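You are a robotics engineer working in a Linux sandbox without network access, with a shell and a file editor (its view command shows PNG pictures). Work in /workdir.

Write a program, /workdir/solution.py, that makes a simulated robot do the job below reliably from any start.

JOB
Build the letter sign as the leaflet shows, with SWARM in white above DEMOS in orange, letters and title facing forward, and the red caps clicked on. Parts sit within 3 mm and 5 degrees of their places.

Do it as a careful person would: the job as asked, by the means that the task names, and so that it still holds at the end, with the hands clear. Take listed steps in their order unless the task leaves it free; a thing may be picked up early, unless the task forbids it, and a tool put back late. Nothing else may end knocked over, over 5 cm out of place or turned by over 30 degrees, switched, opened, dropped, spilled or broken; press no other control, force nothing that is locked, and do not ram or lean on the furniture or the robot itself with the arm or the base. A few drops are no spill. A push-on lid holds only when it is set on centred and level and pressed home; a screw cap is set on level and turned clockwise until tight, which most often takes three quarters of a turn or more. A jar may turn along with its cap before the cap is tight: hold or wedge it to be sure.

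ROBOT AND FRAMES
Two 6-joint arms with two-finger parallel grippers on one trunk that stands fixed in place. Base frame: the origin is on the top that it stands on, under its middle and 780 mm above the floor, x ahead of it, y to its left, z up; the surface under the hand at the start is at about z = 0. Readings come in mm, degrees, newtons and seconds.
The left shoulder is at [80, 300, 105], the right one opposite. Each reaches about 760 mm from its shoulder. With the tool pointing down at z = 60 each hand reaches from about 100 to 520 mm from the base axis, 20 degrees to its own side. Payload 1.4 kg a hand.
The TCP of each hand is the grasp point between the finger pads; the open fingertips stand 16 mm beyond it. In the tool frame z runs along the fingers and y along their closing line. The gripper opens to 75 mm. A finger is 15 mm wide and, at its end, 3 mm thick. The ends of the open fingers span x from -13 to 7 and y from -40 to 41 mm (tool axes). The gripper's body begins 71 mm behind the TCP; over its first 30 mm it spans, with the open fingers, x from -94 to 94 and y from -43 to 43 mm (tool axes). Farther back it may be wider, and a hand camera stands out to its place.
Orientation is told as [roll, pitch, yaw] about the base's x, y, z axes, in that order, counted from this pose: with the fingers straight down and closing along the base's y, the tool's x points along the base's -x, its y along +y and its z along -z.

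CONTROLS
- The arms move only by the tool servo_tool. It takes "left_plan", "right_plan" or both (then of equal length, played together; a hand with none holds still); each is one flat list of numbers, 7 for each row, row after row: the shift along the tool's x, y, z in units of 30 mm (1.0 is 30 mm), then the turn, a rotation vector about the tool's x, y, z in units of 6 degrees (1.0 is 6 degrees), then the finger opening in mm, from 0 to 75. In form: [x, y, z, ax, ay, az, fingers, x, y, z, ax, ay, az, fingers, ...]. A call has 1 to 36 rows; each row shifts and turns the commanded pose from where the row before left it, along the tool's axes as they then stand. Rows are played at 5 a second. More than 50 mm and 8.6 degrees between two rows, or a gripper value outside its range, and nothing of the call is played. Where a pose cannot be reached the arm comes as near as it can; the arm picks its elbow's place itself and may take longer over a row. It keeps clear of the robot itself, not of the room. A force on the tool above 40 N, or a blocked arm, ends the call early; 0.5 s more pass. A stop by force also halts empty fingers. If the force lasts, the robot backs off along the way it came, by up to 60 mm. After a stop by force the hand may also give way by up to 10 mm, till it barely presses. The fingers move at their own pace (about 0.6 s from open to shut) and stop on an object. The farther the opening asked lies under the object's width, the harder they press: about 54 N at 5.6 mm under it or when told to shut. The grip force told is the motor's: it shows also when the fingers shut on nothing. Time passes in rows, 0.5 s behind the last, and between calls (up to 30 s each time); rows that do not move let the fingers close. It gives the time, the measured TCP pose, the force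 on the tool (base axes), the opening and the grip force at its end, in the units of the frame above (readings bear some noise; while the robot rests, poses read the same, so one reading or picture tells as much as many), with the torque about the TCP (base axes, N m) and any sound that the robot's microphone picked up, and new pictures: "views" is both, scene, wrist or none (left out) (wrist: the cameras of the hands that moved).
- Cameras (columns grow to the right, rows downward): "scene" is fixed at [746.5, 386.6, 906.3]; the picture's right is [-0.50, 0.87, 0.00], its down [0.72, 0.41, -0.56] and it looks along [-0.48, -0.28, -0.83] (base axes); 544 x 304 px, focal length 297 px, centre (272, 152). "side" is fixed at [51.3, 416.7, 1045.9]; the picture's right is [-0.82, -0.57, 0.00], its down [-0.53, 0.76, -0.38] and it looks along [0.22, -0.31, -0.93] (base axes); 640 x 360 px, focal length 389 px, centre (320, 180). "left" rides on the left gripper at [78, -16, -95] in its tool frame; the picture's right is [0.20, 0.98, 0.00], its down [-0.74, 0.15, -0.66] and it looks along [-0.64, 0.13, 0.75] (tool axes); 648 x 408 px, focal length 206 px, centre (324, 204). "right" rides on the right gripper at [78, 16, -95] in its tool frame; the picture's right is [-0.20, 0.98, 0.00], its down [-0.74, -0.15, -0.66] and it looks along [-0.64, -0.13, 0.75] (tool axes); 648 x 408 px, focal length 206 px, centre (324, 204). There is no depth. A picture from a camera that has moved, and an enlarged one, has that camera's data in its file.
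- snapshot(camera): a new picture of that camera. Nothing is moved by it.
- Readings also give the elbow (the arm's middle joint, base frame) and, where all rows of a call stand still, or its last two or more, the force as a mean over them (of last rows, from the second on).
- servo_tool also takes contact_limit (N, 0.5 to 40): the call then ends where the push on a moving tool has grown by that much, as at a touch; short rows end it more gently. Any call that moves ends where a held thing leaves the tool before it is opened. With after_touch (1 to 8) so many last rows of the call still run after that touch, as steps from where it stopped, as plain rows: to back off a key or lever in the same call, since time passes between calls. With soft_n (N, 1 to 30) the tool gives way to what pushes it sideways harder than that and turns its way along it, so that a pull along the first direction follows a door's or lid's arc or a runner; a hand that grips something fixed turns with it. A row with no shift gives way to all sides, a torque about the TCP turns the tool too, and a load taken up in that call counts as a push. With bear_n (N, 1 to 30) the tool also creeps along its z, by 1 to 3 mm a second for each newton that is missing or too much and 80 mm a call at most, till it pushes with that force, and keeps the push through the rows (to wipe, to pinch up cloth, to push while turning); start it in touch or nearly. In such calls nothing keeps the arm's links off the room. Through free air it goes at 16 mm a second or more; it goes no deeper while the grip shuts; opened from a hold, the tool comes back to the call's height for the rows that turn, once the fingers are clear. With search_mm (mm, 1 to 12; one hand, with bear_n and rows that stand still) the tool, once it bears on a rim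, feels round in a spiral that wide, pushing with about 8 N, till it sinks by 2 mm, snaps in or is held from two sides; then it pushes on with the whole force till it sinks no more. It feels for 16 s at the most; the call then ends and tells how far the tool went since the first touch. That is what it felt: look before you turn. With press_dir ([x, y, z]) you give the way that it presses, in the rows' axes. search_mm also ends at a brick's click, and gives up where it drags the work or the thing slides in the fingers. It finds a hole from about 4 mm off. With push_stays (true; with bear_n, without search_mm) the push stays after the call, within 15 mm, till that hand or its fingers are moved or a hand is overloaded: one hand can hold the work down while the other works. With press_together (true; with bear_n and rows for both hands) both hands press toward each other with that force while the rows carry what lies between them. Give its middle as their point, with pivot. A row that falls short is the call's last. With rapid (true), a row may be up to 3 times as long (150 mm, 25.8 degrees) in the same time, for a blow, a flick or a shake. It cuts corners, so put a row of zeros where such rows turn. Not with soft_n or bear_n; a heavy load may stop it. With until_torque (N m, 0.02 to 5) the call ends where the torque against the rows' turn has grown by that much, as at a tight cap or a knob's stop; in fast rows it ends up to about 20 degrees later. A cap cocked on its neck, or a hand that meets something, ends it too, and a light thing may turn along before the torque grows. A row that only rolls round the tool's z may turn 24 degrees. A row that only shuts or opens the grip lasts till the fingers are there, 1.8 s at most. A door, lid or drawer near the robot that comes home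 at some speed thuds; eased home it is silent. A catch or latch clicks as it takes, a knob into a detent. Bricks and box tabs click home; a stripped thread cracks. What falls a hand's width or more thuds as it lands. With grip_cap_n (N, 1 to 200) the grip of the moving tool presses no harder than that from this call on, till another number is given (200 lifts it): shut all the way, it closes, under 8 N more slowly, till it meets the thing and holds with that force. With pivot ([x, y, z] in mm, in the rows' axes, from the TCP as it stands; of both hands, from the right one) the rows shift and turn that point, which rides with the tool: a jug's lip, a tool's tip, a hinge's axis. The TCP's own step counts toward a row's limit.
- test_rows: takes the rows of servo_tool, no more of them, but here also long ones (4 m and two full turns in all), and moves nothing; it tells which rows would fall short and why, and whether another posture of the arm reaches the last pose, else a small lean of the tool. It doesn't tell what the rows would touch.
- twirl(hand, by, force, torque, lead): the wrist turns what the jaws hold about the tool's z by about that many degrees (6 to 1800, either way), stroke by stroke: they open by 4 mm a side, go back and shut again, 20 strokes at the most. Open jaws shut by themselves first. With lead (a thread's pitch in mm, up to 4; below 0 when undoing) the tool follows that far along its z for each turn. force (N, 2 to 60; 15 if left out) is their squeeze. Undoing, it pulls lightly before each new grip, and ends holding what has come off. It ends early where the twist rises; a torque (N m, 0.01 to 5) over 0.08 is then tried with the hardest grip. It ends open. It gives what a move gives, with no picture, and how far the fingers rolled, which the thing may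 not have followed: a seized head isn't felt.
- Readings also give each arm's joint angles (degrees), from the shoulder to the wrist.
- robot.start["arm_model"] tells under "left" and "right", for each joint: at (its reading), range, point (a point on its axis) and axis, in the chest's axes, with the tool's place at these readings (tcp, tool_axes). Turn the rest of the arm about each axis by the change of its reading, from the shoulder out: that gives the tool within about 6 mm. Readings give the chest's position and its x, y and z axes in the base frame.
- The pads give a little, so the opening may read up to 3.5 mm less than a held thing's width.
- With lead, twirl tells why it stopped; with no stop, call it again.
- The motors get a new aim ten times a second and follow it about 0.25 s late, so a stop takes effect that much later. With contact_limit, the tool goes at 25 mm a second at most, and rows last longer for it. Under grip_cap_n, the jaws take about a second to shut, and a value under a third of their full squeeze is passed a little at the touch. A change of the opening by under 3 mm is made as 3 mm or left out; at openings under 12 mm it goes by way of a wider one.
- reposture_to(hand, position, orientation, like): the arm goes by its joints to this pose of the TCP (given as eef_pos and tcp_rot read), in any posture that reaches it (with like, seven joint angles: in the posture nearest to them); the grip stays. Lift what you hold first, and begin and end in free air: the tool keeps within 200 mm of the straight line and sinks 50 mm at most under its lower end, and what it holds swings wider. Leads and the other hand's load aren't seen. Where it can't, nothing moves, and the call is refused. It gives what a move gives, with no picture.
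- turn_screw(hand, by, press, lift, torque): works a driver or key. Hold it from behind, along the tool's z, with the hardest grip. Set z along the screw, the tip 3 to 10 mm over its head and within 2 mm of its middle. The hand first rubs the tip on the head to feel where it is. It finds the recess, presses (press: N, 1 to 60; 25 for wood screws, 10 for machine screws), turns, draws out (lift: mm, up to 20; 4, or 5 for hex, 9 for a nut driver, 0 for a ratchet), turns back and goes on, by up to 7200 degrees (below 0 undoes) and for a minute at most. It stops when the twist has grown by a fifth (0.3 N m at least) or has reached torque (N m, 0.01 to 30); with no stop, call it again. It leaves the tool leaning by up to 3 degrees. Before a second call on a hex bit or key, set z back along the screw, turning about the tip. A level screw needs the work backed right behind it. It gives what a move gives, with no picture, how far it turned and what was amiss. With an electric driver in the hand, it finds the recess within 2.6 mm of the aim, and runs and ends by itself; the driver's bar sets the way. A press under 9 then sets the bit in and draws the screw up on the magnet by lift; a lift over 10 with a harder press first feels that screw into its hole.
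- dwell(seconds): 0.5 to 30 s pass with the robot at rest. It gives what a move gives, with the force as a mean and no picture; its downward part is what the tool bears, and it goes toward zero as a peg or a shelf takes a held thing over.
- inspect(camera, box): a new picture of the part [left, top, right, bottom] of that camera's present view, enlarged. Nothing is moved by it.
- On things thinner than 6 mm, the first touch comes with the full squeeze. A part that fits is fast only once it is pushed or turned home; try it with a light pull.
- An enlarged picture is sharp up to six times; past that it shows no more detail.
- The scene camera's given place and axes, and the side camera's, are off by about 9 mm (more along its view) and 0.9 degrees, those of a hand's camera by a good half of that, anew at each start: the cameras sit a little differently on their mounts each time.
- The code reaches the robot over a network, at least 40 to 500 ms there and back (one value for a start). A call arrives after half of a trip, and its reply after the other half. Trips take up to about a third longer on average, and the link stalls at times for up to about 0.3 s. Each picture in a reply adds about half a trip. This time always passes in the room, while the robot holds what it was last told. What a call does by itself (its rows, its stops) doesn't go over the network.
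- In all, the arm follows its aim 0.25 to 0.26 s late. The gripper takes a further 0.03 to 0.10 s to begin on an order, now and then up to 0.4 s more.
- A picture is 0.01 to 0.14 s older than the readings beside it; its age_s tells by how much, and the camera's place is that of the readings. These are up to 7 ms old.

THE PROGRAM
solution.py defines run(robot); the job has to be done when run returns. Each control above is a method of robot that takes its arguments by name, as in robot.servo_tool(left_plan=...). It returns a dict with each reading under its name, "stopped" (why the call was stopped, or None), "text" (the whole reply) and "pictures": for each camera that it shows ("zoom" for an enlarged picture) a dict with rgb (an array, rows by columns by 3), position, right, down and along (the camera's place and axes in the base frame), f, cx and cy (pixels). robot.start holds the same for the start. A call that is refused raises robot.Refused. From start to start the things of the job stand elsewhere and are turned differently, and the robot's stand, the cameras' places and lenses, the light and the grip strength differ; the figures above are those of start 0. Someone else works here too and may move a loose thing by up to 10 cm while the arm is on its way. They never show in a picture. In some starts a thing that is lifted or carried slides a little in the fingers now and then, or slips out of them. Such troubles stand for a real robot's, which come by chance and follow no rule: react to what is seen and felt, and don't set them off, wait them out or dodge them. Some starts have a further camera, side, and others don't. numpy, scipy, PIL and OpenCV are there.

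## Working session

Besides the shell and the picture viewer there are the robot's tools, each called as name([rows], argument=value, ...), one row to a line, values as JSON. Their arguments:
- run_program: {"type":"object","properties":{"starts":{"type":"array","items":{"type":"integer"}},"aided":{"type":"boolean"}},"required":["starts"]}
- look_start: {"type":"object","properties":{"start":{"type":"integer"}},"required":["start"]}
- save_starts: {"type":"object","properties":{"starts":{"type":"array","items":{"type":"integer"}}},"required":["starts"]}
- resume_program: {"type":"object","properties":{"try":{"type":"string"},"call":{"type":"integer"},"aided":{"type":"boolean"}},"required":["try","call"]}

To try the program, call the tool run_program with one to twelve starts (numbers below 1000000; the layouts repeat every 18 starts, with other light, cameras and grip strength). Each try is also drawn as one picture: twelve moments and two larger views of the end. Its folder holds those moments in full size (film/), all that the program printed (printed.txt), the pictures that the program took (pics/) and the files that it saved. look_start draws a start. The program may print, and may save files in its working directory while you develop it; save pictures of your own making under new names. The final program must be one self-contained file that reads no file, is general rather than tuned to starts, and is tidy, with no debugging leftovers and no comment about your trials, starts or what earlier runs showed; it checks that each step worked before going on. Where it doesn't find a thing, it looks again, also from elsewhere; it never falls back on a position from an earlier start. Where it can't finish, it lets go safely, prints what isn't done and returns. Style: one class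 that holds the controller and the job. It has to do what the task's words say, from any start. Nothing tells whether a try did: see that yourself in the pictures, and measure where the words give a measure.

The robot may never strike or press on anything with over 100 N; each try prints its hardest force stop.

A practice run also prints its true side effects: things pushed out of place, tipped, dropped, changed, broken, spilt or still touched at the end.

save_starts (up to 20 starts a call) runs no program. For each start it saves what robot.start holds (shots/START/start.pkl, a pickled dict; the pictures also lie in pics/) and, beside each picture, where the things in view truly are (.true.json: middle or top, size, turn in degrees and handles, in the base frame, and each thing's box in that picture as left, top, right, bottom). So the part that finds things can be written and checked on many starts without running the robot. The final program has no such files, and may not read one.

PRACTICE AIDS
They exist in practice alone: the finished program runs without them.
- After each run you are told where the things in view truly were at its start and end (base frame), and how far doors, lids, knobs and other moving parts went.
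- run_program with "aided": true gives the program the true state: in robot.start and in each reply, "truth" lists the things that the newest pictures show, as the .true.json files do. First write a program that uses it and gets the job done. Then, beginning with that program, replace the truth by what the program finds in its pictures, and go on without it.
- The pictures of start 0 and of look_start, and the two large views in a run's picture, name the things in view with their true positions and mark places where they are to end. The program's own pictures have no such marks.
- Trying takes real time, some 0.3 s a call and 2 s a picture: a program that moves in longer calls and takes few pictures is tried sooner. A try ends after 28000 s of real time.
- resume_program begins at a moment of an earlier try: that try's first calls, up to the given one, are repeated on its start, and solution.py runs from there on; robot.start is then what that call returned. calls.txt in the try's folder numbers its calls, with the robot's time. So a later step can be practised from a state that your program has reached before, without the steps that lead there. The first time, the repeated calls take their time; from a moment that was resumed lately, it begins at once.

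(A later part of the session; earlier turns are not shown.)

```bash
cd /workdir/src; cat p1*.py p2*.py
```

```text
"""Builds the letter sign with two arms, guided by the cameras on their hands.

The hands first survey the table. The parts are recognised by their outlines, and the same pictures
calibrate the arms. Then the parts are moved in the leaflet's order. Each is measured before the grip,
in the hand and over its seat, and checked once it is let go.

Lengths are in mm, joint angles in degrees, poses are 4 x 4 matrices, and a twist is a small shift and
a small turn (radians) along a frame's own axes. A part's frame has its origin in the middle of its
underside, x in the reading direction, y to the back and z up.
"""
import itertools
from types import SimpleNamespace

import cv2
import numpy as np
from scipy.linalg import block_diag
from scipy.spatial.transform import Rotation

# Records are equal only to themselves, so they can be looked up in lists.
Record = type("Record", (SimpleNamespace,), {"__eq__": object.__eq__, "__ne__": object.__ne__, "__hash__": object.__hash__})
SIDES = ("left", "right")
BOARD_TOP = 6.0
DEGREE = np.pi / 180
UP = np.array([0, 0, 1.0])


# ---------------------------------------------------------------- poses

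def shift(x=0.0, y=0.0, z=0.0):
    pose = np.eye(4)
    pose[:3, 3] = x, y, z
    return pose


def turn(axis, degrees):
    """A turn about x (0), y (1) or z (2); an array of angles gives an array of poses."""
    angle = np.radians(degrees)
    pose = np.zeros(np.shape(angle) + (4, 4))
    a, b = (axis + 1) % 3, (axis + 2) % 3
    pose[..., axis, axis] = pose[..., 3, 3] = 1
    pose[..., a, a] = pose[..., b, b] = np.cos(angle)
    pose[..., b, a] = np.sin(angle)
    pose[..., a, b] = -pose[..., b, a]
    return pose


def inverse(pose):
    back = np.array(pose)
    back[..., :3, :3] = np.swapaxes(pose[..., :3, :3], -1, -2)
    back[..., :3, 3:] = -back[..., :3, :3] @ pose[..., :3, 3:]
    return back


def carry(pose, points):
    """Points of a frame as seen from outside it."""
    return np.asarray(points, float) @ np.swapaxes(pose[..., :3, :3], -1, -2) + (
        pose[:3, 3] if pose.ndim == 2 else pose[..., None, :3, 3])


def from_twist(twist):
    pose = shift(*twist[:3])
    pose[:3, :3] = cv2.Rodrigues(np.array(twist[3:], float))[0]
    return pose


def to_twist(pose):
    return np.r_[pose[:3, 3], Rotation.from_matrix(pose[:3, :3]).as_rotvec()]


def adjoint(pose):
    """Turns a twist of the frame at this pose into a twist of the outer frame."""
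    x, y, z = pose[:3, 3]
    out = np.zeros((6, 6))
    out[:3, :3] = out[3:, 3:] = pose[:3, :3]
    out[:3, 3:] = np.array([[0, -z, y], [z, 0, -x], [-y, x, 0]]) @ pose[:3, :3]
    return out


def spread(pose, across, height, tilt, yaw):
    """The covariance of a frame's twist, from doubts told along the room's axes (mm and degrees)."""
    into = np.kron(np.eye(2), pose[:3, :3].T)
    return into @ doubts([across, across, height], [tilt, tilt, yaw]) @ into.T


def between(start, end, count):
    """Poses on the straight way to end, without start."""
    twist = to_twist(inverse(start) @ end)
    return np.array([start @ from_twist(twist * (i + 1) / count) for i in range(count)])


def doubts(mm, degrees):
    """The covariance of a frame's twist, from doubts told along its own axes."""
    return np.diag(np.r_[np.broadcast_to(mm, 3), np.broadcast_to(degrees, 3) * DEGREE] ** 2)


def lattice(*axes):
    return np.stack(np.meshgrid(*axes, indexing="ij"), -1).reshape(-1, len(axes))


def unit(vectors):
    return vectors / (np.linalg.norm(vectors, axis=-1, keepdims=True) + 1e-9)


def ramp(value, low, high):
    return np.clip((value - low) / (high - low), 0, 1)


def yaw_of(pose):
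    return np.degrees(np.arctan2(pose[1, 0], pose[0, 0]))


def tilt_of(pose):
    return np.degrees(np.arccos(np.clip(pose[..., 2, 2], -1, 1)))


# ---------------------------------------------------------------- the arms

DOWN = np.diag([-1.0, 1, -1, 1])
SHOULDER = {"left": np.array([60.0, 300, 105]), "right": np.array([60.0, -300, 105])}
JOINT_SIGN = {"left": np.array([-1, 1, 1, 1, 1, 1]), "right": np.array([1, 1, 1, 1, -1, -1])}
JOINT_AXES = (2, 1, 1, 1, 0, 2)
LINKS = (shift(20), shift(z=264), shift(245, 0, 60), shift(z=-74), shift(), shift(-44, 0, -166.3) @ DOWN)
LOWEST = np.array([-148.0, -88, -88, -178, -88, -118])
HIGHEST = np.array([148.0, 118, 85, -2, 88, 118])
# The play of each joint's gear, to either side (degrees), and its stiffness (N mm a degree).
PLAY = np.array([0.16, 0.04, 0.015, 0.09, 0.085, 0.03])
STIFFNESS = np.array([80, 80, 80, 10, 10, 10]) * 1000 * DEGREE


def joint_frames(side, joints):
    """The frames of the six joints and of the tool."""
    joints = np.asarray(joints, float)
    frame, frames = shift(*SHOULDER[side]), []
    for i, (axis, link) in enumerate(zip(JOINT_AXES, LINKS)):
        frames.append(frame @ turn(axis, joints[..., i]))
        frame = frames[-1] @ link
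    return frames + [frame]


def forward(side, joints):
    return joint_frames(side, joints)[-1]


def backward(side, tool):
    """The elbow-up joint angles for tool poses; NaN where they are out of reach."""
    wrist = tool[..., :3, 3] + tool[..., :3, :3] @ [-44, 0, -166.3] - SHOULDER[side]
    swing = np.degrees(np.arctan2(wrist[..., 1], wrist[..., 0]))
    hand = turn(2, -swing) @ tool @ DOWN
    pitch = np.arctan2(hand[..., 0, 2], hand[..., 2, 2])
    out = np.hypot(wrist[..., 0], wrist[..., 1]) - 20 + 74 * np.sin(pitch)
    up = wrist[..., 2] + 74 * np.cos(pitch)
    upper, fore = 264, np.hypot(245, 60)
    cosine = (out ** 2 + up ** 2 - upper ** 2 - fore ** 2) / (2 * upper * fore)
    bend = np.arccos(np.where(abs(cosine) < 1, cosine, np.nan))
    lift = np.arctan2(out, up) - np.arctan2(fore * np.sin(bend), upper + fore * np.cos(bend))
    elbow = bend - np.arctan2(245, 60)
    roll = -np.arcsin(np.clip(hand[..., 1, 2], -1, 1))
    twirl = np.arctan2(hand[..., 1, 0], hand[..., 1, 1])
    return np.degrees(np.stack([swing * DEGREE, lift, elbow, pitch - lift - elbow, roll, twirl], -1))


def joint_room(joints):
    """Degrees left to the nearest limit; a nearly stretched elbow counts as one."""
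    room = np.minimum(joints - LOWEST, HIGHEST - joints).min(-1)
    return np.nan_to_num(np.minimum(room, joints[..., 2] + 62), nan=-90)


def tool_jacobian(side, joints):
    """The tool's twist for one radian of each joint."""
    frames = joint_frames(side, joints)
    back = inverse(frames[-1])
    return np.stack([adjoint(back @ frame)[:, 3 + axis] for frame, axis in zip(frames, JOINT_AXES)], 1)


def dead_band(joints):
    """How far friction and play keep each moving joint behind its command."""
    return PLAY + [0.24, 0.55 + 0.0095 * max(joints[1], 0), 0.45, 0.45, 0.45, 0.3]


def parked(side):
    return np.array([8.0 if side == "left" else -8.0, -22, 5, -22, 0, 0])


def row_share(start, end, mm, degrees):
    """How many rows of this size the way between two poses takes."""
    twist = to_twist(inverse(start) @ end)
    return max(np.linalg.norm(twist[:3]) / mm, np.linalg.norm(twist[3:]) / DEGREE / degrees)


def read_tool(reply, side):
    pose = shift(*reply[side + "_eef_pos"])
    pose[:3, :3] = Rotation.from_euler("xyz", reply[side + "_tcp_rot"], degrees=True).as_matrix()
    return pose @ DOWN


def read_joints(reply, side):
    """The joint angles, taken from the tool's pose, whose reading is the finer one."""
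    told = np.array(reply[side + "_joint angles"])[[0, 1, 3, 4, 5, 6]] - [0, 0, 90, 90, 90, 0]
    told = told * JOINT_SIGN[side]
    solved = backward(side, read_tool(reply, side))
    return solved if np.abs(told - solved).max() < 0.5 else told


# ---------------------------------------------------------------- the hands

# A finger's cross-sections: z, x from, x to and thickness. y counts outward from the pad.
FINGER = np.array([(16.2, -6.5, 5.2, 2.7), (-12.3, -30, 6.2, 6.8), (-38, -51, 6.4, 17.2), (-52, -94, 6.4, 24.7),
                   (-66, -94, 6.4, 24.7)])
WIDE_OPEN = 75


def hand_skin():
    """Points on a shut hand, and the way that each goes for a millimetre of opening."""
    finger = []
    for z in (16.2, *range(11, -67, -7)):
        far, near, thick = (np.interp(-z, -FINGER[:, 0], column) for column in FINGER.T[1:])
        finger += [(x, thick, z) for x in np.linspace(far, near, int((near - far) / 8) + 2)] + [(far, 0, z), (near, 0, z)]
    body = [lattice(np.linspace(-94, 12, 14), np.linspace(-43, 43, 11), [-60]),
            lattice(np.linspace(-94, 12, 6), [-43, 0, 43], [-78, -95]),
            lattice(np.linspace(22, 93, 8), np.linspace(-29, 29, 7), [-82]), lattice([40, 66, 93], [-29, 0, 29], [-110]),
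            lattice([-84, -44, -4], [-40, 0, 40], [-150, -200])]
    points = np.vstack([finger, np.array(finger) * [1, -1, 1], *body])
    moves = np.zeros_like(points)
    moves[:2 * len(finger), 1] = np.repeat([0.5, -0.5], len(finger))
    return points, moves


SKIN, SKIN_MOVES = hand_skin()
FAR = 30.0


def skin_at(opening):
    return SKIN + SKIN_MOVES * np.asarray(opening)[..., None, None]


def clearances(clouds, boxes):
    """The distance, up to FAR, of each cloud of points from each box, given as (pose, half its size)."""
    points = clouds.reshape(-1, 3).astype("f4")
    x, y, z = points.T.copy()
    least = np.full((len(boxes), len(clouds)), FAR)
    for row, (pose, half) in zip(least, boxes):
        middle, reach = pose[:3, 3].tolist(), (abs(pose[:3, :3]) @ half + FAR).tolist()
        near = np.flatnonzero((z < middle[2] + reach[2]) & (abs(x - middle[0]) < reach[0]) & (abs(y - middle[1]) < reach[1]))
        gaps = abs((points[near] - middle) @ pose[:3, :3]).T - np.reshape(half, (3, 1))
        np.minimum.at(row, near // clouds.shape[1], np.linalg.norm(gaps.clip(0), axis=0) + gaps.max(0).clip(None, 0))
    return least.T

# ---------------------------------------------------------------- the parts

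GRAIN = 0.4
SKIM = cv2.getStructuringElement(cv2.MORPH_ELLIPSE, (5, 5))
CHANCE = np.random.default_rng(0)
ON_EDGE = turn(0, 90)[:3, :3]


def rectangle(width, depth, x=0.0, y=0.0):
    return np.array([[-width, -depth], [width, -depth], [width, depth], [-width, depth]]) / 2 + [x, y]


def circle(diameter, x=0.0, y=0.0):
    angle = np.arange(24) * np.pi / 12
    return np.c_[np.cos(angle), np.sin(angle)] * diameter / 2 + [x, y]


def mirrored(half):
    return half + [(-x, y) for x, y in half[::-1] if x]


def prism_edges(outline, low, high, outward):
    """Points on a prism's edges: place, direction, and the normals of the two faces that meet there."""
    sides = np.c_[np.roll(outline, -1, 0) - outline, np.zeros(len(outline))]
    along, up = unit(sides), np.array([0, 0, 1.0])
    normals = np.cross(along, up) * outward * np.sign(np.cross(np.c_[outline, sides[:, 2]], sides)[:, 2].sum())
    rims, corners = [], []
    for i, corner in enumerate(outline):
        length = np.linalg.norm(sides[i])
        count = max(1, round(length / (2 + length / 60)))
        for part, level in itertools.product((np.arange(count) + 0.5) / count, (low, high)):
            rims.append([np.r_[corner, level] + part * sides[i], along[i], normals[i], up])
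        count = max(1, round((high - low) / 2))
        for part in (np.arange(count) + 0.5) / count:
            corners.append([np.r_[corner, low + part * (high - low)], up, normals[i], normals[i - 1]])
    return np.array(rims), np.array(corners)


def solid(filled, cut=(), axes=np.eye(3)):
    """A shape from prisms (outline, low, high) along the last of the axes: its edges and its bulk."""
    prisms = [(np.array(outline, float), low, high, i < len(filled))
              for i, (outline, low, high) in enumerate([*filled, *cut])]
    ends = np.vstack([np.c_[outline, np.full(len(outline), level)] for outline, *levels, _ in prisms for level in levels])
    box = np.array([ends.min(0), ends.max(0)])
    size = np.ceil((box[1] - box[0] + 4) / GRAIN).astype(int)[1::-1]
    floor, roof = np.full(size, 1e3, "f4"), np.full(size, -1e3, "f4")
    for outline, low, high, fills in prisms:
        corners = np.round(((outline - box[0, :2] + 2) / GRAIN - 0.5) * 16).astype("i4")
        area = cv2.fillPoly(np.zeros(size, "u1"), [corners], 1, shift=4) > 0
        if fills:
            floor[area], roof[area] = np.minimum(floor[area], low), np.maximum(roof[area], high)
        else:
            from_above, from_below = area & (high >= roof), area & (low <= floor)
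            roof[from_above], floor[from_below] = low, high
    shape = Record(axes=axes, box=box, floor=cv2.dilate(floor, SKIM) + 0.3, roof=cv2.erode(roof, SKIM) - 0.3)
    rims, corners = map(np.concatenate, zip(*[prism_edges(*prism[:3], 1 if prism[3] else -1) for prism in prisms]))
    (above, above_out), (below, below_out) = [
        [inside(shape, rims[:, 0] + [0, 0, up] + out * rims[:, 2]) for out in (-1.2, 1.2)] for up in (1, -1)]
    roofed, floored = above & above_out, below & below_out
    rims[roofed | (above & ~below), 3] *= -1
    edges = np.concatenate([rims, corners])
    keep = ~inside(shape, edges[:, 0]) & ~np.r_[roofed & floored, np.zeros(len(corners), bool)]
    shape.hollow = np.r_[roofed | floored, np.zeros(len(corners), bool)][keep]
    shape.points, shape.tangents, *shape.normals = np.swapaxes(edges[keep] @ axes.T, 0, 1)
    shape.round = (shape.normals[0] * shape.normals[1]).sum(1) > 0.85
    bulk = lattice(*[np.linspace(low + 2, high - 2, round((high - low) / 5) + 1) for low, high in box.T])
    deep = np.all([inside(shape, bulk + off) for off in lattice([-1, 1], [-1, 1], [0])], 0)
    shape.core = CHANCE.permutation(bulk[deep]) @ axes.T
    shape.middle = axes @ box.mean(0)
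    shape.size = abs(axes @ (box[1] - box[0]))
    shape.radius = np.linalg.norm(shape.size) / 2
    spans = [np.array([[*outline.min(0), low], [*outline.max(0), high]]) for outline, low, high, fills in prisms if fills]
    shape.boxes = [(shift(*axes @ span.mean(0)), abs(axes @ (span[1] - span[0])) / 2) for span in spans]
    shape.corners = shape.middle + lattice(*[[-0.5, 0.5]] * 3) * shape.size
    shape.outlooks = np.full((9 ** 3, 40), -1)
    return shape


def inside(shape, points):
    """Whether points, told along the prisms' axes, lie in the shape's bulk."""
    cell = ((points[..., :2] - shape.box[0, :2] + 2) / GRAIN).astype(int)
    at = cell[..., 1].clip(0, shape.floor.shape[0] - 1), cell[..., 0].clip(0, shape.floor.shape[1] - 1)
    return (points[..., 2] > shape.floor[at]) & (points[..., 2] < shape.roof[at])


def hides(shape, points, eye):
    """Whether the shape stands between the eye and each point (both in the shape's frame)."""
    points = points @ shape.axes
    rays = eye @ shape.axes - points + 1e-9
    walls = (shape.box[:, None] - points) / rays
    enter, leave = walls.min(0).max(1).clip(0), walls.max(0).min(1).clip(None, 1)
    hidden = leave > enter
    if not hidden.any():
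        return hidden
    steps = enter[hidden, None] + (leave - enter)[hidden, None] * np.linspace(0.08, 1, 20) ** 1.6
    hidden[hidden] = inside(shape, points[hidden, None] + steps[..., None] * rays[hidden, None]).any(1)
    return hidden


def edges_toward(shape, eye):
    """The numbers of the edge points that show from a place in the shape's frame."""
    rays = unit(eye - shape.points)
    first, second = ((rays * normals).sum(1) for normals in shape.normals)
    lit = np.where(shape.hollow, np.minimum(first, second), np.maximum(first, second)) > 0.03
    chosen = np.flatnonzero(np.where(shape.round, first * second < 0, lit))
    return chosen[~hides(shape, shape.points[chosen], eye)]


GLYPHS = {
    "S": [[(-17.4, 24.3), (-6.1, 25.1), (-4.9, 21.9), (-1.3, 20.5), (4.2, 20.9), (6, 24), (3.6, 26.9), (-8, 30.7),
           (-13.3, 33.6), (-16.3, 40.1), (-15.1, 45.7), (-9.8, 50.6), (-0.6, 52.2), (9, 50.9), (14.6, 46.3),
           (16.4, 40.6), (5.7, 39.9), (4.6, 42.8), (1.1, 44.3), (-4, 43.9), (-5.6, 41.6), (-4.1, 39.2), (8.3, 35),
           (15.4, 30), (17.6, 23.4), (15.6, 17.7), (9.2, 13.1), (0, 11.8), (-8.6, 12.8), (-15, 17.3)]],
    "W": [mirrored([(0, 36), (5.4, 12), (16.5, 12), (24.9, 52), (14.1, 52), (10.5, 30), (5.3, 52)])],
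    "A": [mirrored([(6.7, 19), (9.1, 12), (20.9, 12), (6.7, 51.8)]), mirrored([(4.3, 28), (0, 42)])],
    "R": [[(-18.6, 52), (2, 52), (7.9, 51.6), (13, 49.2), (16.1, 45.1), (16.8, 40.3), (15.6, 36), (12.3, 32.2),
           (8.4, 30.5), (18.7, 12), (5, 12), (-4.1, 28.4), (-6.7, 28.4), (-6.7, 12), (-18.6, 12)],
          [(-6.7, 44.4), (0.6, 44.4), (3.5, 43.4), (5, 40.6), (4, 37.4), (0.6, 35.7), (-6.7, 35.7)]],
    "M": [mirrored([(0, 29.4), (5.3, 51.9), (20.7, 51.9), (20.7, 12), (10.7, 12), (10.7, 40.2), (4.2, 12)])],
    "D": [[(-18, 52), (-0.6, 52), (4.4, 51.5), (9.9, 49.4), (14.4, 45.3), (17.4, 39.3), (18.2, 32), (17.4, 24.8),
           (14.5, 19), (9.8, 14.9), (4.6, 12.6), (-1, 12), (-18, 12)],
          [(-6.3, 43.3), (-2.1, 43.3), (1.6, 42.3), (4.6, 39.2), (6.2, 32.2), (4.8, 25.6), (1.8, 22), (-2.1, 20.9),
           (-6.3, 20.9)]],
    "E": [[(-16.4, 52), (15.7, 52), (15.7, 43.7), (-4.7, 43.7), (-4.7, 36.7), (13.7, 36.7), (13.7, 28.3),
           (-4.7, 28.3), (-4.7, 20.9), (16.4, 20.9), (16.4, 12), (-16.4, 12)]],
    "O": [mirrored([(0, 52.3), (6.8, 51.7), (12.2, 49.5), (16.6, 45.4), (19.4, 39.2), (20.1, 32.3), (19.4, 25.4),
                    (16.7, 19.2), (12.4, 15.1), (7, 12.6), (0, 11.9)]),
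          mirrored([(0, 43.5), (3.6, 42.4), (6.8, 39), (8.2, 32.4), (6.9, 25.8), (3.8, 22), (0, 20.9)])],
}
PITCH, PIN_X = 58.0, 161.0
UPRIGHT = np.eye(4)[None]
HALF_TURNS = turn(2, [0, 180])
FLIPS = np.array([np.eye(4), turn(2, 180), turn(0, 180), turn(1, 180)])
FINGER_GAP, RELEASE_GAP = 5, 3


def grasps_of(shape, grips):
    """The tool's poses on a part, leaning all ways about the closing line. A grip: the axis that the fingers
    close along, the width there, the middle of the place to hold, how far the tips reach past it, its cost."""
    poses, facts = [], []
    for (axis, width, middle, reach, cost), flip in itertools.product(grips, (0, 180)):
        leans = turn(1, np.arange(-180, 180, 6)) @ shift(z=reach - FINGER[0, 0])
        poses += list(shift(*middle) @ turn(2, flip + 90 * (1 - axis)) @ DOWN @ leans)
        facts += [(width, cost)] * len(leans)
    poses, (widths, costs) = np.reshape(poses, (-1, 4, 4)), np.reshape(facts, (-1, 2)).T
    free = clearances(carry(poses, skin_at(widths + 2 * FINGER_GAP)), shape.boxes).min(1) > 3 if grips else []
    return Record(poses=poses[free], widths=widths[free], costs=costs[free])


def kind(name, colour, shape, rests=UPRIGHT, alike=UPRIGHT, twins=UPRIGHT, grips=(), face=2, weight=0.1):
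    """A kind of part. rests: how it can lie, the common ways first; alike: turns that leave it the same;
    twins: moves about its middle that leave it much alike; face: the axis along which one tells them apart."""
    settled = [np.eye(4)]
    for rest in rests[1:]:
        x, y, _ = carry(rest, shape.middle)
        settled.append(shift(-x, -y, -carry(rest, shape.points)[:, 2].min()) @ rest)
    return Record(name=name, colour=colour, shape=shape, rests=settled, alike=alike, face=face, weight=weight,
                  twins=shift(*shape.middle) @ twins @ shift(*-shape.middle), grasps=grasps_of(shape, grips))


def letter(glyph, colour):
    outer, *holes = GLYPHS[glyph]
    shape = solid([(rectangle(50, 10.5, 0, 6.75), -12, 12), (outer, -10.9, 10.9)],
                  [(hole, -12, 12) for hole in holes], ON_EDGE)
    return kind(f"{colour} {glyph}", colour, shape, [np.eye(4), *turn(0, [-88.6, 88.6]), *turn(1, [98, -98])],
                HALF_TURNS if glyph in "AMOW" else UPRIGHT, FLIPS, face=1, weight=0.25,
                grips=[(1, 21.8, (0, 0, 42), 8, 0), (1, 21.8, (0, 0, 46), 8, 0.3), (0, 50, (0, 0, 8), 0.5, 1.5)])


BOARD = kind("board", "wood", solid([(rectangle(808, 277), 0, BOARD_TOP)]), alike=HALF_TURNS)
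BASE = kind("base", "grey", solid(
    [(rectangle(360, 125), 0.5, 16)] + [(circle(8, x, -18), 16, 43) for x in (-PIN_X, PIN_X)],
    [(rectangle(25.2, 25.2, x, 38), 6, 16) for x in (-PIN_X, PIN_X)] + [(rectangle(59.2, 15.2, 0, -50.2), 6, 16)]),
    twins=HALF_TURNS)
RAIL = kind("rail", "blue", solid(
    [(rectangle(350, 38), 0.55, 15.75)],
    [(rectangle(51.2, 25.2, i * PITCH), 8, 16) for i in range(-2, 3)] + [(circle(9.2, x), 0, 16) for x in (-PIN_X, PIN_X)]),
    alike=HALF_TURNS, twins=np.array([shift(i * PITCH) for i in (0, -1, 1)]), weight=1.2,
    grips=[(1, 38, (x, 0, 10), 5.5, abs(x) / 25) for x in (0, -20, 20, -45, 45)] + [(1, 38, (0, 0, 10), 3, 0.5)])
TITLE = kind("title", "grey", solid([(rectangle(58, 14), 1, 28), (rectangle(54, 0.4, 0, -7), 13, 26)]),
             [np.eye(4), *turn(0, [-90, 90]), turn(1, 90)], twins=FLIPS, face=1,
             grips=[(1, 14, (0, 0, 21), 7, 0), (0, 58, (0, 0, 18), 2, 1)])
RISER = kind("riser", "grey", solid([(rectangle(24, 24), 1.5, 70), (circle(8), 70, 97)]),
             turn(0, [0, 90]), turn(2, np.arange(0, 360, 90)), weight=0.4, grips=[(0, 24, (0, 0, 53), 5, 0)])
CAP = kind("cap", "red", solid([(circle(18), 0, 18.7)], [(circle(8.5), 0, 13)]),
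           turn(0, [0, 90, 180]), turn(2, np.arange(0, 360, 15)), turn(0, [0, 180, 90, -90]),
           grips=[(0, 18, (0, 0, 10), 4.5, 0), (0, 18, (0, 0, 10), 2.5, 0.5)])
UPPER_WORD = [letter(glyph, "white") for glyph in "SWARM"]
LOWER_WORD = [letter(glyph, "orange") for glyph in "DEMOS"]
LETTERS = UPPER_WORD + LOWER_WORD
KIT = [BASE, TITLE, RISER, RISER, RAIL, RAIL, *[CAP] * 4, *LETTERS]


def sign_seats():
    """The places of the parts in the leaflet's order, each on the part of another seat. depth: how far the part
    goes in; releases: (height, forward tilt, cost) at which it may be let go where the hand lacks room."""
    seats = []

    def add(name, kind, on, place, depth, releases=(), pins=()):
        seats.append(Record(name=name, kind=kind, on=on, pose=shift(*place), depth=depth,
                            releases=[(0, 0, 0), *releases], pins=pins, part=None))
        return seats[-1]

    ends = (("left", -PIN_X), ("right", PIN_X))
    base = add("base", BASE, None, (0, 0, 0), 0)
    add("title", TITLE, base, (0, -50.2, 6), 10)
    risers = [add(f"{end} riser", RISER, base, (x, 38, 6), 10) for end, x in ends]
    upper = add("upper rail", RAIL, base, (0, 38, 76), 28, pins=risers)
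    lower = add("lower rail", RAIL, base, (0, -18, 16), 28, [(17, 4, 1), (21, 5, 1.5)])
    for riser, (end, x) in zip(risers, ends):
        add(f"lower {end} cap", CAP, base, (x, -18, 32), 12)
        add(f"upper {end} cap", CAP, riser, (0, 0, 86), 12)
    for word, rail in ((UPPER_WORD, upper), (LOWER_WORD, lower)):
        for i, kind in enumerate(word):
            add(kind.name, kind, rail, ((i - 2) * PITCH, 0, 8), 8, [(2, 3, 0.7)])
    return seats
```

```bash
cd /workdir/src; cat p3*.py p4*.py
```

```text
# ---------------------------------------------------------------- pictures

# The edges of a finger that its hand's camera always sees, and those that it sees from the pad's side.
FINGER_BACK = [[(5.1, 2.6, 15.6), (6.2, 6.75, -12.5), (6.35, 20.85, -47.3)],
               [(5.1, 2.6, 15.6), (4.4, 0, 15.9)]]
FINGER_FAR = [[(4.4, 0, 15.9), (-6.3, 0.1, 16), (-17.8, 0, 2.1), (-29.9, 0.65, -12), (-51.2, 2, -38)]]
HAND_BEGINS = 0.417


def camera_pose(picture):
    left, _, right = np.linalg.svd(np.c_[picture["right"], picture["down"], picture["along"]])
    pose = shift(*picture["position"])
    pose[:3, :3] = left @ right
    return pose


def open_view(picture, **facts):
    """A picture with its lens. Its pose in the room, its mount on the tool and its mask are set later."""
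    return Record(image=cv2.GaussianBlur(picture["rgb"].astype("f4"), (0, 0), 0.7), focus=picture["f"],
                  centre=np.array([picture["cx"], picture["cy"]]) - 0.5, maps=None, **facts)


def pixels(view, points):
    """Where points of the camera's frame show in the picture."""
    return points[..., :2] / np.maximum(points[..., 2:], 1e-3) * view.focus + view.centre


def sample(image, spots):
    flat = np.ascontiguousarray(spots.reshape(-1, spots.shape[-2], 2), "f4")
    found = cv2.remap(image, flat, None, cv2.INTER_LINEAR, borderMode=cv2.BORDER_REPLICATE)
    return found.reshape(spots.shape[:-1] + image.shape[2:])


def mask_hand(view):
    """Marks the pixels that the two fingers (1 and 2) and the rest of the hand (4) cover."""
    view.mask = np.zeros(view.image.shape[:2], "u1")
    for bit, sign in ((1, 1), (2, -1)):
        layer = np.zeros_like(view.mask)
        for piece in zip(FINGER, FINGER[1:]):
            corners = [(x, sign * (view.opening / 2 + y), z) for z, far, near, thick in piece
                       for x in (far - 0.7, near + 0.7) for y in (-0.5, thick + 1)]
            outline = pixels(view, carry(inverse(view.mount), corners))
            cv2.fillConvexPoly(layer, cv2.convexHull(outline.round().astype("i4")), bit)
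        view.mask |= cv2.dilate(layer, None)
    view.mask[max(0, int(view.centre[1] + HAND_BEGINS * view.focus)):] = 4
    view.mask[:3] = view.mask[-3:] = view.mask[:, :3] = view.mask[:, -3:] = 4


def in_sight(view, points, others=()):
    """Whether points of the room show in a view, past the hand and past others, given as (shape, pose)."""
    local = carry(inverse(view.pose), points)
    spot = pixels(view, local).round().clip(0, np.array(view.mask.shape[::-1]) - 1).astype(int)
    cover = view.mask[spot[:, 1], spot[:, 0]]
    across = carry(view.mount, local)[:, 1]
    shown = (local[:, 2] > 15) & (cover < 4)
    for bit, sign in ((1, 1), (2, -1)):
        before_pad = np.maximum(sign * across - 1.5, sign * view.mount[1, 3] + 1) < view.opening / 2
        shown &= before_pad | (cover & bit == 0)
    if others and shown.any():
        eye, middle = view.pose[:3, 3], points[shown].mean(0)
        toward = np.array([pose[:3, :3] @ shape.middle + pose[:3, 3] for shape, pose in others]) - eye
        ray = middle - eye
        apart = np.linalg.norm(toward - (toward @ ray / (ray @ ray)).clip(0, 1)[:, None] * ray, axis=1)
        apart -= np.linalg.norm(points[shown] - middle, axis=1).max()
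        for (shape, pose), distance in zip(others, apart):
            if distance < shape.radius:
                back = inverse(pose)
                shown[shown] = ~hides(shape, carry(back, points[shown]), carry(back, eye))
    return shown


def trace(view, points, tangents, reach):
    """Seeks edges across a model's edges (camera frame). Gives the normals, and the three best finds
    of each point: their distances along its normal from the picture's corner, and their strengths."""
    spots = pixels(view, points)
    along = unit(pixels(view, points + tangents / 2) - spots)
    normals = along[:, ::-1] * [-1, 1]
    steps = np.arange(-reach - 2, reach + 3)
    strips = sample(view.image, spots[None, :, None] + normals[:, None] * steps[:, None]
                    + np.multiply.outer([-1.5, 0, 1.5], along)[:, :, None])
    profile = strips.mean(0)
    slope = np.linalg.norm(profile[:, 2:] - profile[:, :-2], axis=2) / 2
    sideways = np.linalg.norm(strips[0] - strips[2], axis=2)[:, 2:-2] / 3
    level = (profile[:, 4:] + profile[:, :-4]).max(2) / 2 + 25
    before, here, after = slope[:, :-2], slope[:, 1:-1], slope[:, 2:]
    strength = np.where((here >= before) & (here > after), (here - 1.5 * sideways).clip(0) / level, 0)
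    offset = steps[2:-2] + (before - after) / np.minimum(before - 2 * here + after, -1e-6) / 2
    best = np.argsort(-strength, 1)[:, :3]
    found = (spots * normals).sum(1)[:, None] + np.take_along_axis(offset, best, 1)
    return normals, found, np.take_along_axis(strength, best, 1)


def misfit(view, pose, points, normals, found):
    """How far the finds lie from a frame's points (pixels), and how its twist moves these."""
    local = carry(inverse(view.pose) @ pose, points)
    slope = np.c_[normals, -(local[:, :2] * normals).sum(1) / local[:, 2]] * view.focus / local[:, 2:]
    slope = slope @ view.pose[:3, :3].T @ pose[:3, :3]
    return found - (pixels(view, local) * normals).sum(1)[:, None], np.c_[slope, np.cross(points, slope)]


def fit(sights, pose, doubt):
    """Fits a frame's pose to edges. sights: (view, points, tangents); doubt: the covariance of its twist.
    Gives the pose, what the pictures tell of the twist (information, pull) and how well they bear it out."""
    prior, twist, width = np.linalg.inv(doubt), np.zeros(6), None
    root = np.linalg.cholesky(doubt)
    while True:
        traces = []
        for view, points, tangents in sights:
            local = inverse(view.pose) @ pose @ from_twist(twist)
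            scale = view.focus / carry(local, points)[:, 2]
            if width is None:
                ahead = unit(np.cross(tangents, carry(inverse(local), np.zeros(3)) - points))
                wobble = np.linalg.norm(np.c_[ahead, np.cross(points, ahead)] @ root, axis=1)
                reach = 2.5 * np.percentile(wobble * scale, 80)
            else:
                reach = 2 * width * np.median(scale)
            finds = trace(view, carry(local, points), tangents @ local[:3, :3].T, int(min(reach, 45)) + 2)
            traces.append((view, points, scale, *finds))
        scale, strength = (np.concatenate([entry[i] for entry in traces]) for i in (2, 5))
        clear = strength ** 2 / (strength ** 2 + 0.03 ** 2)
        trust = clear * np.sqrt(strength.clip(0, 0.3) / 0.3 + 0.05)
        first = width is None
        width = np.median(wobble) * 0.6 if first else width / 2.5
        blur = np.hypot(0.55, scale * max(width, 0.25))[:, None]
        for step in range(2):
            now = pose @ from_twist(twist)
            gaps, slopes = map(np.concatenate, zip(*[misfit(view, now, points, normals, found)
                                                     for view, points, _, normals, found, _ in traces]))
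            if first and step == 0 and np.median(blur) > 1.2:
                draws = np.vstack([np.zeros(6), CHANCE.normal(size=(300, 6))]) @ root.T
                few = slice(None, None, len(gaps) // 150 + 1)
                left = (gaps[few] - (draws @ slopes[few].T)[..., None]) / blur[few]
                twist = draws[(trust[few] / (1 + left ** 2)).max(2).sum(1).argmax()]
                gaps = gaps - (slopes @ twist)[:, None]
            near = np.exp(-0.5 * (gaps / blur) ** 2)
            pick = np.arange(len(gaps)), (trust * near).argmax(1)
            weight = (trust * near)[pick] / blur[:, 0] ** 2 * scale.clip(0, 1) / 2
            information = slopes.T @ (slopes * weight[:, None])
            pull = slopes.T @ (weight * gaps[pick]) + information @ twist
            twist = np.linalg.solve(information + prior, pull)
        if width <= 0.25 and not first:
            ends = np.cumsum([len(points) for _, points, _ in sights])[:-1]
            return Record(pose=pose @ from_twist(twist), twist=twist, information=information, pull=pull,
                          support=np.split((clear * near)[pick], ends))


def sight(view, shape, pose, others=(), most=400):
    """The edge points of a part that a view shows, or None if they are too few."""
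    middle = carry(inverse(view.pose) @ pose, shape.middle)
    borders = np.array([-view.centre, view.image.shape[1::-1] - view.centre]) / view.focus
    if ((middle[:2] - borders * middle[2]) * [[-1], [1]] / np.hypot(1, borders)).max() > shape.radius:
        return None
    chosen = edges_toward(shape, carry(inverse(pose), view.pose[:3, 3]))
    chosen = chosen[in_sight(view, carry(pose, shape.points[chosen]), others)]
    if len(chosen) < 12:
        return None
    chosen = chosen[np.linspace(0, len(chosen) - 1, min(most, len(chosen))).astype(int)]
    return view, shape.points[chosen], shape.tangents[chosen]


def find_mount(views):
    """The camera's true pose on the tool, from the outlines of the open fingers in its views."""
    told = views[0].mount
    blend = Record(**vars(views[0]))
    blend.image = sum(np.sqrt(view.image * 255) for view in views) / len(views)
    points, tangents = [], []
    for sign, line in itertools.product((1, -1), FINGER_BACK + FINGER_FAR):
        line = (np.array(line) + [0, blend.opening / 2, 0]) * [1, sign, 1]
        for start, end in zip(line, line[1:]):
            count = int(np.linalg.norm(end - start) / 1.2) + 1
            points += [start + (end - start) * (i + 0.5) / count for i in range(count)]
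            tangents += [unit(end - start)] * count
    points, tangents = carry(inverse(told), points), np.array(tangents) @ told[:3, :3]
    keep = points[:, 1] < HAND_BEGINS * points[:, 2]
    points, tangents = points[keep], tangents[keep]
    normals = unit(pixels(blend, points + tangents) - pixels(blend, points))[:, ::-1] * [-1, 1]
    shifts = lattice(np.arange(-12, 13), np.arange(-12, 13), np.arange(-24, 25, 2))
    spots = pixels(blend, points[::2] + shifts[:, None])
    grey = blend.image.sum(2)
    step = abs(sample(grey, spots + normals[::2]) - sample(grey, spots - normals[::2]))
    best = shift(*shifts[step.clip(0, 60).mean(1).argmax()])
    blend.pose = np.eye(4)
    for size in (2, 1):
        best = fit([(blend, points, tangents)], best, doubts(size, 0.6)).pose
    return told @ inverse(best)


# ---------------------------------------------------------------- colours and searching

def likeness(rgb, colour):
    """How well picture values suit a colour, from 0 to 1."""
    red, green, blue = np.moveaxis(np.log(rgb + 10), -1, 0)
    warm, rosy = red - blue, red - green
    vivid = ramp(rosy - 0.22 * warm, 0.08, 0.2) * ramp(warm, 0.2, 0.5)
    if colour == "blue":
        return ramp(warm, -0.2, -0.45)
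    if colour == "red":
        return vivid * ramp(rosy - 0.66 * warm, -0.08, 0.08)
    if colour == "orange":
        return vivid * ramp(rosy - 0.7 * warm, 0.1, -0.1)
    if colour == "wood":
        return ramp(warm, 0.08, 0.2) * ramp(red, np.log(70), np.log(130)) * (1 - vivid)
    plain = (1 - vivid) * ramp(warm, -0.7, -0.4)
    if colour == "white":
        return plain * ramp(blue, np.log(70), np.log(170))
    return plain * ramp(warm, 0.3, 0.12) * ramp(blue, np.log(240), np.log(170))


def white_balance(views):
    """The gains that make the table's cloth grey."""
    values = np.log(np.concatenate([view.image[view.mask == 0][::20] for view in views]) + 10)
    tints = values - values[:, 1:2]
    dull = (values[:, 1] > np.log(50)) & (abs(tints).max(1) < 0.3)
    warm = tints[dull, 0] - tints[dull, 2]
    return np.exp(-np.median(tints[dull][warm < np.percentile(warm, 70)], 0)).astype("f4")


def ground_grid(step):
    return lattice(np.arange(100, 520, step), np.arange(-500, 700, step), [0.0]).reshape(len(range(100, 520, step)), -1, 3)


def ground_map(view, points, colour):
    """A view's colour on a level grid, and how much it counts there."""
    local = carry(inverse(view.pose), points)
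    spots = pixels(view, local)
    weight = (sample(view.mask, spots) == 0) * ramp(local[..., 2], 20, 40)
    distance = np.linalg.norm(local, axis=-1)
    weight *= ramp((view.pose[2, 3] - points[..., 2]) / distance, 0.3, 0.8) * (250 / distance).clip(0, 1)
    return likeness(sample(view.image, spots), colour), weight.astype("f4")


def mean_map(views, points, colour):
    values, weights = np.swapaxes([ground_map(view, points, colour) for view in views], 0, 1)
    return (values * weights).sum(0) / (weights.sum(0) + 0.05)


COLOURS = ("blue", "red", "orange", "white", "grey", "wood")
TILE = 30.0
TILE_PLACES = lattice(*[np.arange(-12.5, 15, 5)] * 2, [0.0])


def evidence(view):
    """Half-size maps for and against an edge in each of eight directions, and for and against each colour."""
    if view.maps is None:
        across, down = (cv2.Sobel(view.image, -1, *order, scale=1 / 8) for order in ((1, 0), (0, 1)))
        level = cv2.blur(view.image.max(2), (5, 5)) + 25
        double = (across ** 2 - down ** 2).sum(2), 2 * (across * down).sum(2)
        power = np.hypot(*double) + 1e-6
        strength = power / (power + (0.04 * level) ** 2)
        edges = np.array([cv2.dilate(strength * ramp((double[0] * np.cos(angle) + double[1] * np.sin(angle)) / power,
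                                                     0.55, 0.9), np.ones((5, 5))) for angle in np.arange(8, dtype="f4") * np.pi / 4])
        edges = np.array([cv2.blur(edge, (3, 3))[::2, ::2] for edge in edges])
        colours = np.array([likeness(view.image[::2, ::2], colour) for colour in COLOURS])
        maps = np.concatenate([edges - 0.4 * edges.mean(0) - 0.25, colours - 0.5]) * (view.mask[::2, ::2] == 0)
        view.maps = (maps * 100).astype("i1")
    return view.maps


def outlooks(shape, eyes):
    """For each eye, a fixed number of the shape's edge points that show from about its direction."""
    cells = (unit(eyes - shape.middle) * 4).round()
    keys = ((cells + 4) @ [81, 9, 1]).astype(int)
    for i in np.flatnonzero(shape.outlooks[keys, 0] < 0):
        if shape.outlooks[keys[i], 0] < 0:
            chosen = edges_toward(shape, shape.middle + unit(cells[i] + 0.1) * (250 + shape.radius))
            shape.outlooks[keys[i]] = CHANCE.choice(chosen, 40, replace=len(chosen) < 40)
    return shape.outlooks[keys]


def votes(view, kind, poses):
    """What a view says for each of these poses, shifted to each place of a tile."""
    shape, maps = kind.shape, evidence(view)
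    local = inverse(view.pose) @ poses
    chosen = outlooks(shape, inverse(local)[:, :3, 3])
    points = carry(local, shape.points[chosen])
    along = pixels(view, carry(local, shape.points[chosen] + shape.tangents[chosen])) - pixels(view, points)
    layers = np.round(np.arctan2(along[..., 0], -along[..., 1]) * 8 / np.pi).astype("i4") % 8
    core = carry(local, shape.core[:12])
    layers = np.c_[layers, np.full(core.shape[:2], 8 + COLOURS.index(kind.colour), "i4")]
    points, places = np.concatenate([points, core], 1).astype("f4"), (TILE_PLACES @ view.pose[:3, :3]).astype("f4")
    x, y, z = (points[:, None, :, i] + places[:, i, None] for i in range(3))
    scale = np.float32(view.focus / 2) / np.maximum(z, 1)
    column = (x * scale + np.float32(view.centre[0] / 2 + 0.5)).clip(0, maps.shape[2] - 1).astype("i4")
    row = (y * scale + np.float32(view.centre[1] / 2 + 0.5)).clip(0, maps.shape[1] - 1).astype("i4")
    return maps.take((layers[:, None] * maps.shape[1] + row) * maps.shape[2] + column).mean(2, "f4") / 100


def best_views(views, points, count, others=()):
    """The views that show these points most fully and largest, each with its worth."""
    worth = [in_sight(view, points, others).mean() ** 2
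             * min(2, view.focus / np.linalg.norm(points.mean(0) - view.pose[:3, 3])) for view in views]
    return [(views[i], worth[i]) for i in np.argsort(worth)[::-1][:count] if worth[i] > 0.3 * max(max(worth), 0.1)]


def judge(views, kind, pose, doubt, others):
    """Fits a part to these views. The score, up to 1, tells how well edges and colour agree; the merit also
    grows with the length of the edges that agree, and falls with that of those that don't."""
    sights = [seen for seen in (sight(view, kind.shape, pose, others, 200) for view in views) if seen]
    if not sights:
        return Record(kind=kind, pose=pose, score=0, merit=-np.inf)
    found = fit(sights, pose, doubt)
    core, support = carry(found.pose, kind.shape.core[:30]), np.concatenate(found.support)
    colour = np.concatenate([likeness(sample(view.image, pixels(view, carry(inverse(view.pose), core))), kind.colour)
                             [in_sight(view, core, others)] for view in views] + [[0]])
    return Record(kind=kind, pose=found.pose, score=support.mean() * (0.4 + 0.6 * ramp(colour.mean(), 0.1, 0.6)),
                  merit=(support - 0.4).sum())


def vantages(side):
    """Postures to look from."""
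    joints = CHANCE.uniform([-110, -40, -55, -80, -55, -110], [110, 50, 65, -8, 55, 110], (60000, 6))
    tools = forward(side, joints)
    x, z = tools[:, 0, 3], tools[:, 2, 3]
    return joints[(x > 130) & (x < 470) & (z > 80) & (z < 290) & (tools[:, 2, 2] < -0.6)][:7000]


def view_worth(lens, cameras, points, faces):
    """How well each camera pose shows each point and the face there, and from which of six sides."""
    local = carry(inverse(cameras).astype("f4"), points).astype("f4")
    covered = cv2.dilate(lens.mask, np.ones((45, 45))) > 0
    spots = pixels(lens, local).clip(0, np.array(covered.shape[::-1]) - 1).astype("i4")
    rays = (cameras[:, None, :3, 3] - points).astype("f4")
    distance = np.linalg.norm(rays, axis=2)
    worth = (lens.focus ** 2 / (local[..., 2].clip(1) * distance)).clip(0, 1) * ramp(local[..., 2], 60, 100)
    worth *= ~covered[spots[..., 1], spots[..., 0]] * ramp(rays[..., 2] / distance, 0.37, 0.6) * ramp(rays[..., 2] / distance, 1.05, 0.93)
    if faces is not None:
        worth *= ramp(abs((rays * faces).sum(2)) / distance, 0.2, 0.65)
    return worth, np.round(np.arctan2(rays[..., 1], rays[..., 0]) * 3 / np.pi).astype("i1") % 6
```

```bash
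cd /workdir/src; cat p5*.py
```

```text
# ---------------------------------------------------------------- the robot and its job

JOINT_OFFSETS = (0.5, 0.6, 0.6, 2.5, 1.2, 2.5)
DETOUR = 5
CERTAIN = np.zeros((6, 6))
WANDER = doubts(0.6, 0.17)
PICTURE_FLOOR = doubts(0.15, 0.2)


class SignBuilder:
    """Arms and parts are frames in one tree, and one Kalman filter holds the doubts about all of them."""

    def __init__(self, robot):
        self.robot, self.reply = robot, robot.start
        self.frames, self.doubt = [], np.zeros((0, 0))
        self.arms = [self.add_arm(side) for side in SIDES]
        self.busy, self.parts, self.board = self.arms[0], [], None
        self.site, self.half_width, self.floor = shift(290) @ turn(2, -90), 450, 125
        self.mishaps, self.lost, self.ignored = [], [], []
        self.seats, self.seat, self.troubled = sign_seats(), None, False

    # ------------------------------------------------------------ what is known

    def add_frame(self, parent, step, doubt, **facts):
        """A frame's pose is its parent's, then its step as planned or read, then its error as estimated."""
        count = len(self.doubt)
        frame = Record(parent=parent, step=step, error=np.eye(4), slot=slice(count, count + 6), **facts)
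        self.doubt = np.pad(self.doubt, (0, 6))
        self.doubt[frame.slot, frame.slot] = doubt
        self.frames.append(frame)
        return frame

    def add_arm(self, side):
        links = [self.add_frame(None, shift(*SHOULDER[side]), doubts(6, 0.5))]
        for axis, offset in zip(JOINT_AXES, JOINT_OFFSETS):
            links.append(self.add_frame(links[-1], None, doubts(0.3, 0.1 + offset * np.eye(3)[axis])))
        flange = self.add_frame(links[-1], LINKS[-1], doubts(1, 0.5))
        picture = self.reply["pictures"][side]
        lens = open_view(picture, opening=WIDE_OPEN, mount=inverse(read_tool(self.reply, side)) @ camera_pose(picture))
        mask_hand(lens)
        arm = Record(side=side, links=links[1:], flange=flange, tool=self.add_frame(flange, np.eye(4), WANDER),
                     joints=np.zeros(6), links_at=read_joints(self.reply, side), command=None, bias=np.zeros(6), opening=WIDE_OPEN, holds=None, width=0,
                     lens=lens, gains=1, vantages=vantages(side))
        self.set_joints(arm, arm.links_at)
        return arm

    def set_joints(self, arm, joints):
        """Takes a reading in. What was seen of the tool's wander fades with the way that the arm went."""
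        for link, before, axis, angle in zip(arm.links, (np.eye(4), *LINKS), JOINT_AXES, joints):
            link.step = before @ turn(axis, angle)
        gone = np.linalg.norm(joints - arm.joints)
        kept, slot = np.exp(-gone / 30 - 0.1 * min(gone, 1)), arm.tool.slot
        arm.joints, arm.tool.error = joints, from_twist(to_twist(arm.tool.error) * kept)
        self.doubt[slot] *= kept
        self.doubt[:, slot] *= kept
        self.doubt[slot, slot] += (1 - kept ** 2) * WANDER

    def note(self, reply):
        """Takes a reply in. A link stays where it is while its motor turns within the play."""
        self.reply = reply
        for arm in self.arms:
            motors = read_joints(reply, arm.side)
            arm.links_at = arm.links_at.clip(motors - PLAY, motors + PLAY)
            self.set_joints(arm, arm.links_at)

    def pose(self, frame):
        local = frame.step @ frame.error
        return local if frame.parent is None else self.pose(frame.parent) @ local

    def lever(self, frame):
        """How the errors of all frames turn into a twist of this one."""
        lever, below = np.zeros((6, len(self.doubt))), np.eye(4)
        while frame is not None:
            lever[:, frame.slot] = adjoint(inverse(below))
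            below, frame = frame.step @ frame.error @ below, frame.parent
        return lever

    def correct(self, change):
        for frame in self.frames:
            frame.error = frame.error @ from_twist(change[frame.slot])

    def settle(self, part, parent, pose, doubt):
        """Lets a part ride on another frame from now on, at this pose in the room."""
        part.parent, part.error = parent, np.eye(4)
        part.step = pose if parent is None else inverse(self.pose(parent)) @ pose
        self.doubt[part.slot] = self.doubt[:, part.slot] = 0
        self.doubt[part.slot, part.slot] = doubt

    def bodies(self, without=()):
        return [(part.kind.shape, self.pose(part)) for part in self.parts if part not in without]

    def measure(self, view, part, slack=CERTAIN, wander=CERTAIN):
        """Fits one part to a view; None if the view shows too little of it.
        slack: how far the part may have shifted; wander: doubt about the tool that holds for this view alone."""
        tool, pose = view.arm.tool, self.pose(part)
        seen = sight(view, part.kind.shape, pose, self.bodies([part, self.board]))
        if seen is None:
            return None
        onto = adjoint(inverse(pose) @ self.pose(tool))
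        lever, floor = self.lever(part) - onto @ self.lever(tool), PICTURE_FLOOR + onto @ wander @ onto.T
        found = fit([seen], pose, lever @ self.doubt @ lever.T + floor + slack)
        soften = np.linalg.inv(np.eye(6) + found.information @ floor)
        return Record(lever=lever, twist=found.twist, support=found.support[0].mean(),
                      information=soften @ found.information, pull=soften @ found.pull)

    def fuse(self, measures):
        """Learns from the measures that agree with each other."""
        if not measures:
            return
        levers, informations = (np.array([getattr(m, name) for m in measures]) for name in ("lever", "information"))
        twists, pulls = np.array([m.twist for m in measures]), np.array([m.pull for m in measures])
        weights = trust = ramp(np.array([m.support for m in measures]), 0.25, 0.5)
        for patience in (400, 100, 30, 15, 15):
            information = np.vstack(levers).T @ np.vstack(informations * weights[:, None, None] @ levers)
            doubt = np.linalg.solve(np.eye(len(self.doubt)) + self.doubt @ information, self.doubt)
            change = doubt @ np.vstack(levers).T @ (pulls * weights[:, None]).ravel()
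            left = twists - levers @ change
            weights = trust / (1 + np.einsum("mi,mij,mj->m", left, informations, left) / patience) ** 2
        self.correct(change)
        self.doubt = (doubt + doubt.T) / 2

    def study(self, view, parts, restless=()):
        """Learns from one view, and tells how well it bears out each part that it shows.
        restless: parts with the doubt about how far each may have shifted."""
        self.revisit(view)
        measures = {part: measure for part in parts if (measure := self.measure(view, part))}
        for part, slack in restless:
            shifted = part in measures and self.measure(view, part, slack)
            if shifted and shifted.support > measures[part].support + 0.05:
                self.doubt[part.slot, part.slot] += slack
                measures[part] = shifted
        self.fuse(list(measures.values()))
        self.revisit(view)
        return {part: measure.support for part, measure in measures.items()}

    def calibrate(self, views, rounds):
        """Learns from many views at once. Each round starts from the last one's poses, but doubts them anew."""
        start = self.doubt.copy()
        for _ in range(rounds):
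            self.doubt, measures = 0.85 * self.doubt + 0.15 * start, []
            for view in views:
                self.revisit(view)
                for part in self.parts:
                    measures.append(self.measure(view, part, wander=WANDER))
                    if measures[-1]:
                        measures[-1].lever[:, view.arm.tool.slot] = 0
            self.doubt = start.copy()
            self.fuse([m for m in measures if m])

    def revisit(self, view):
        """Sets the arm's frames back to the moment of a view."""
        self.set_joints(view.arm, view.joints)
        view.pose = self.pose(view.arm.tool) @ view.mount

    def align_views(self, views):
        """Calibrates the arms roughly, so that the blue and the wood lie in the same places in all views."""
        prior, total = np.linalg.inv(self.doubt), np.zeros(len(self.doubt))
        for blur in (3, 3, 2, 2, 1.2, 1.2, 0.8, 0.8):
            levers, information, pull = [], prior.copy(), -prior @ total
            for view in views:
                self.revisit(view)
                levers.append(adjoint(self.pose(view.arm.tool)) @ self.lever(view.arm.tool))
            levers = np.vstack(levers)
            for colour, height in (("blue", BOARD_TOP + 11), ("wood", BOARD_TOP)):
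                points = ground_grid(7) + [0, 0, height]
                values, weights, slopes = [], [], []
                for view in views:
                    value, weight = ground_map(view, points, colour)
                    shown = cv2.GaussianBlur((weight > 0).astype("f4"), None, blur)
                    value = cv2.GaussianBlur(value * (weight > 0), None, blur) / (shown + 1e-6)
                    rays = points - view.pose[:3, 3]
                    slope = np.dstack([*np.gradient(value, 7), 0 * value])
                    slope[..., 2] = -(slope * rays).sum(2) / rays[..., 2]
                    values.append(value.ravel())
                    weights.append((weight * ramp(shown, 0.7, 0.95)).ravel())
                    slopes.append(np.dstack([slope, np.cross(points, slope)]).reshape(-1, 6))
                values, weights, slopes = np.array(values), np.array(weights), np.array(slopes)
                gaps = values - (values * weights).sum(0) / (weights.sum(0) + 1e-6)
                weights = weights / (1 + (gaps / 0.25) ** 2)
                gaps = values - (values * weights).sum(0) / (weights.sum(0) + 1e-6)
                weighted = slopes * weights[..., None]
                shared = np.hstack(weighted) / np.sqrt(weights.sum(0) + 1e-6)[:, None]
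                own = block_diag(*np.swapaxes(weighted, 1, 2) @ slopes)
                information += levers.T @ (own - shared.T @ shared) @ levers
                pull += levers.T @ np.einsum("vgi,vg->vi", weighted, gaps).ravel()
            change = np.linalg.solve(information, pull)
            self.correct(change)
            total += change
        self.doubt = np.linalg.inv(information)
        for view in views:
            self.revisit(view)
```

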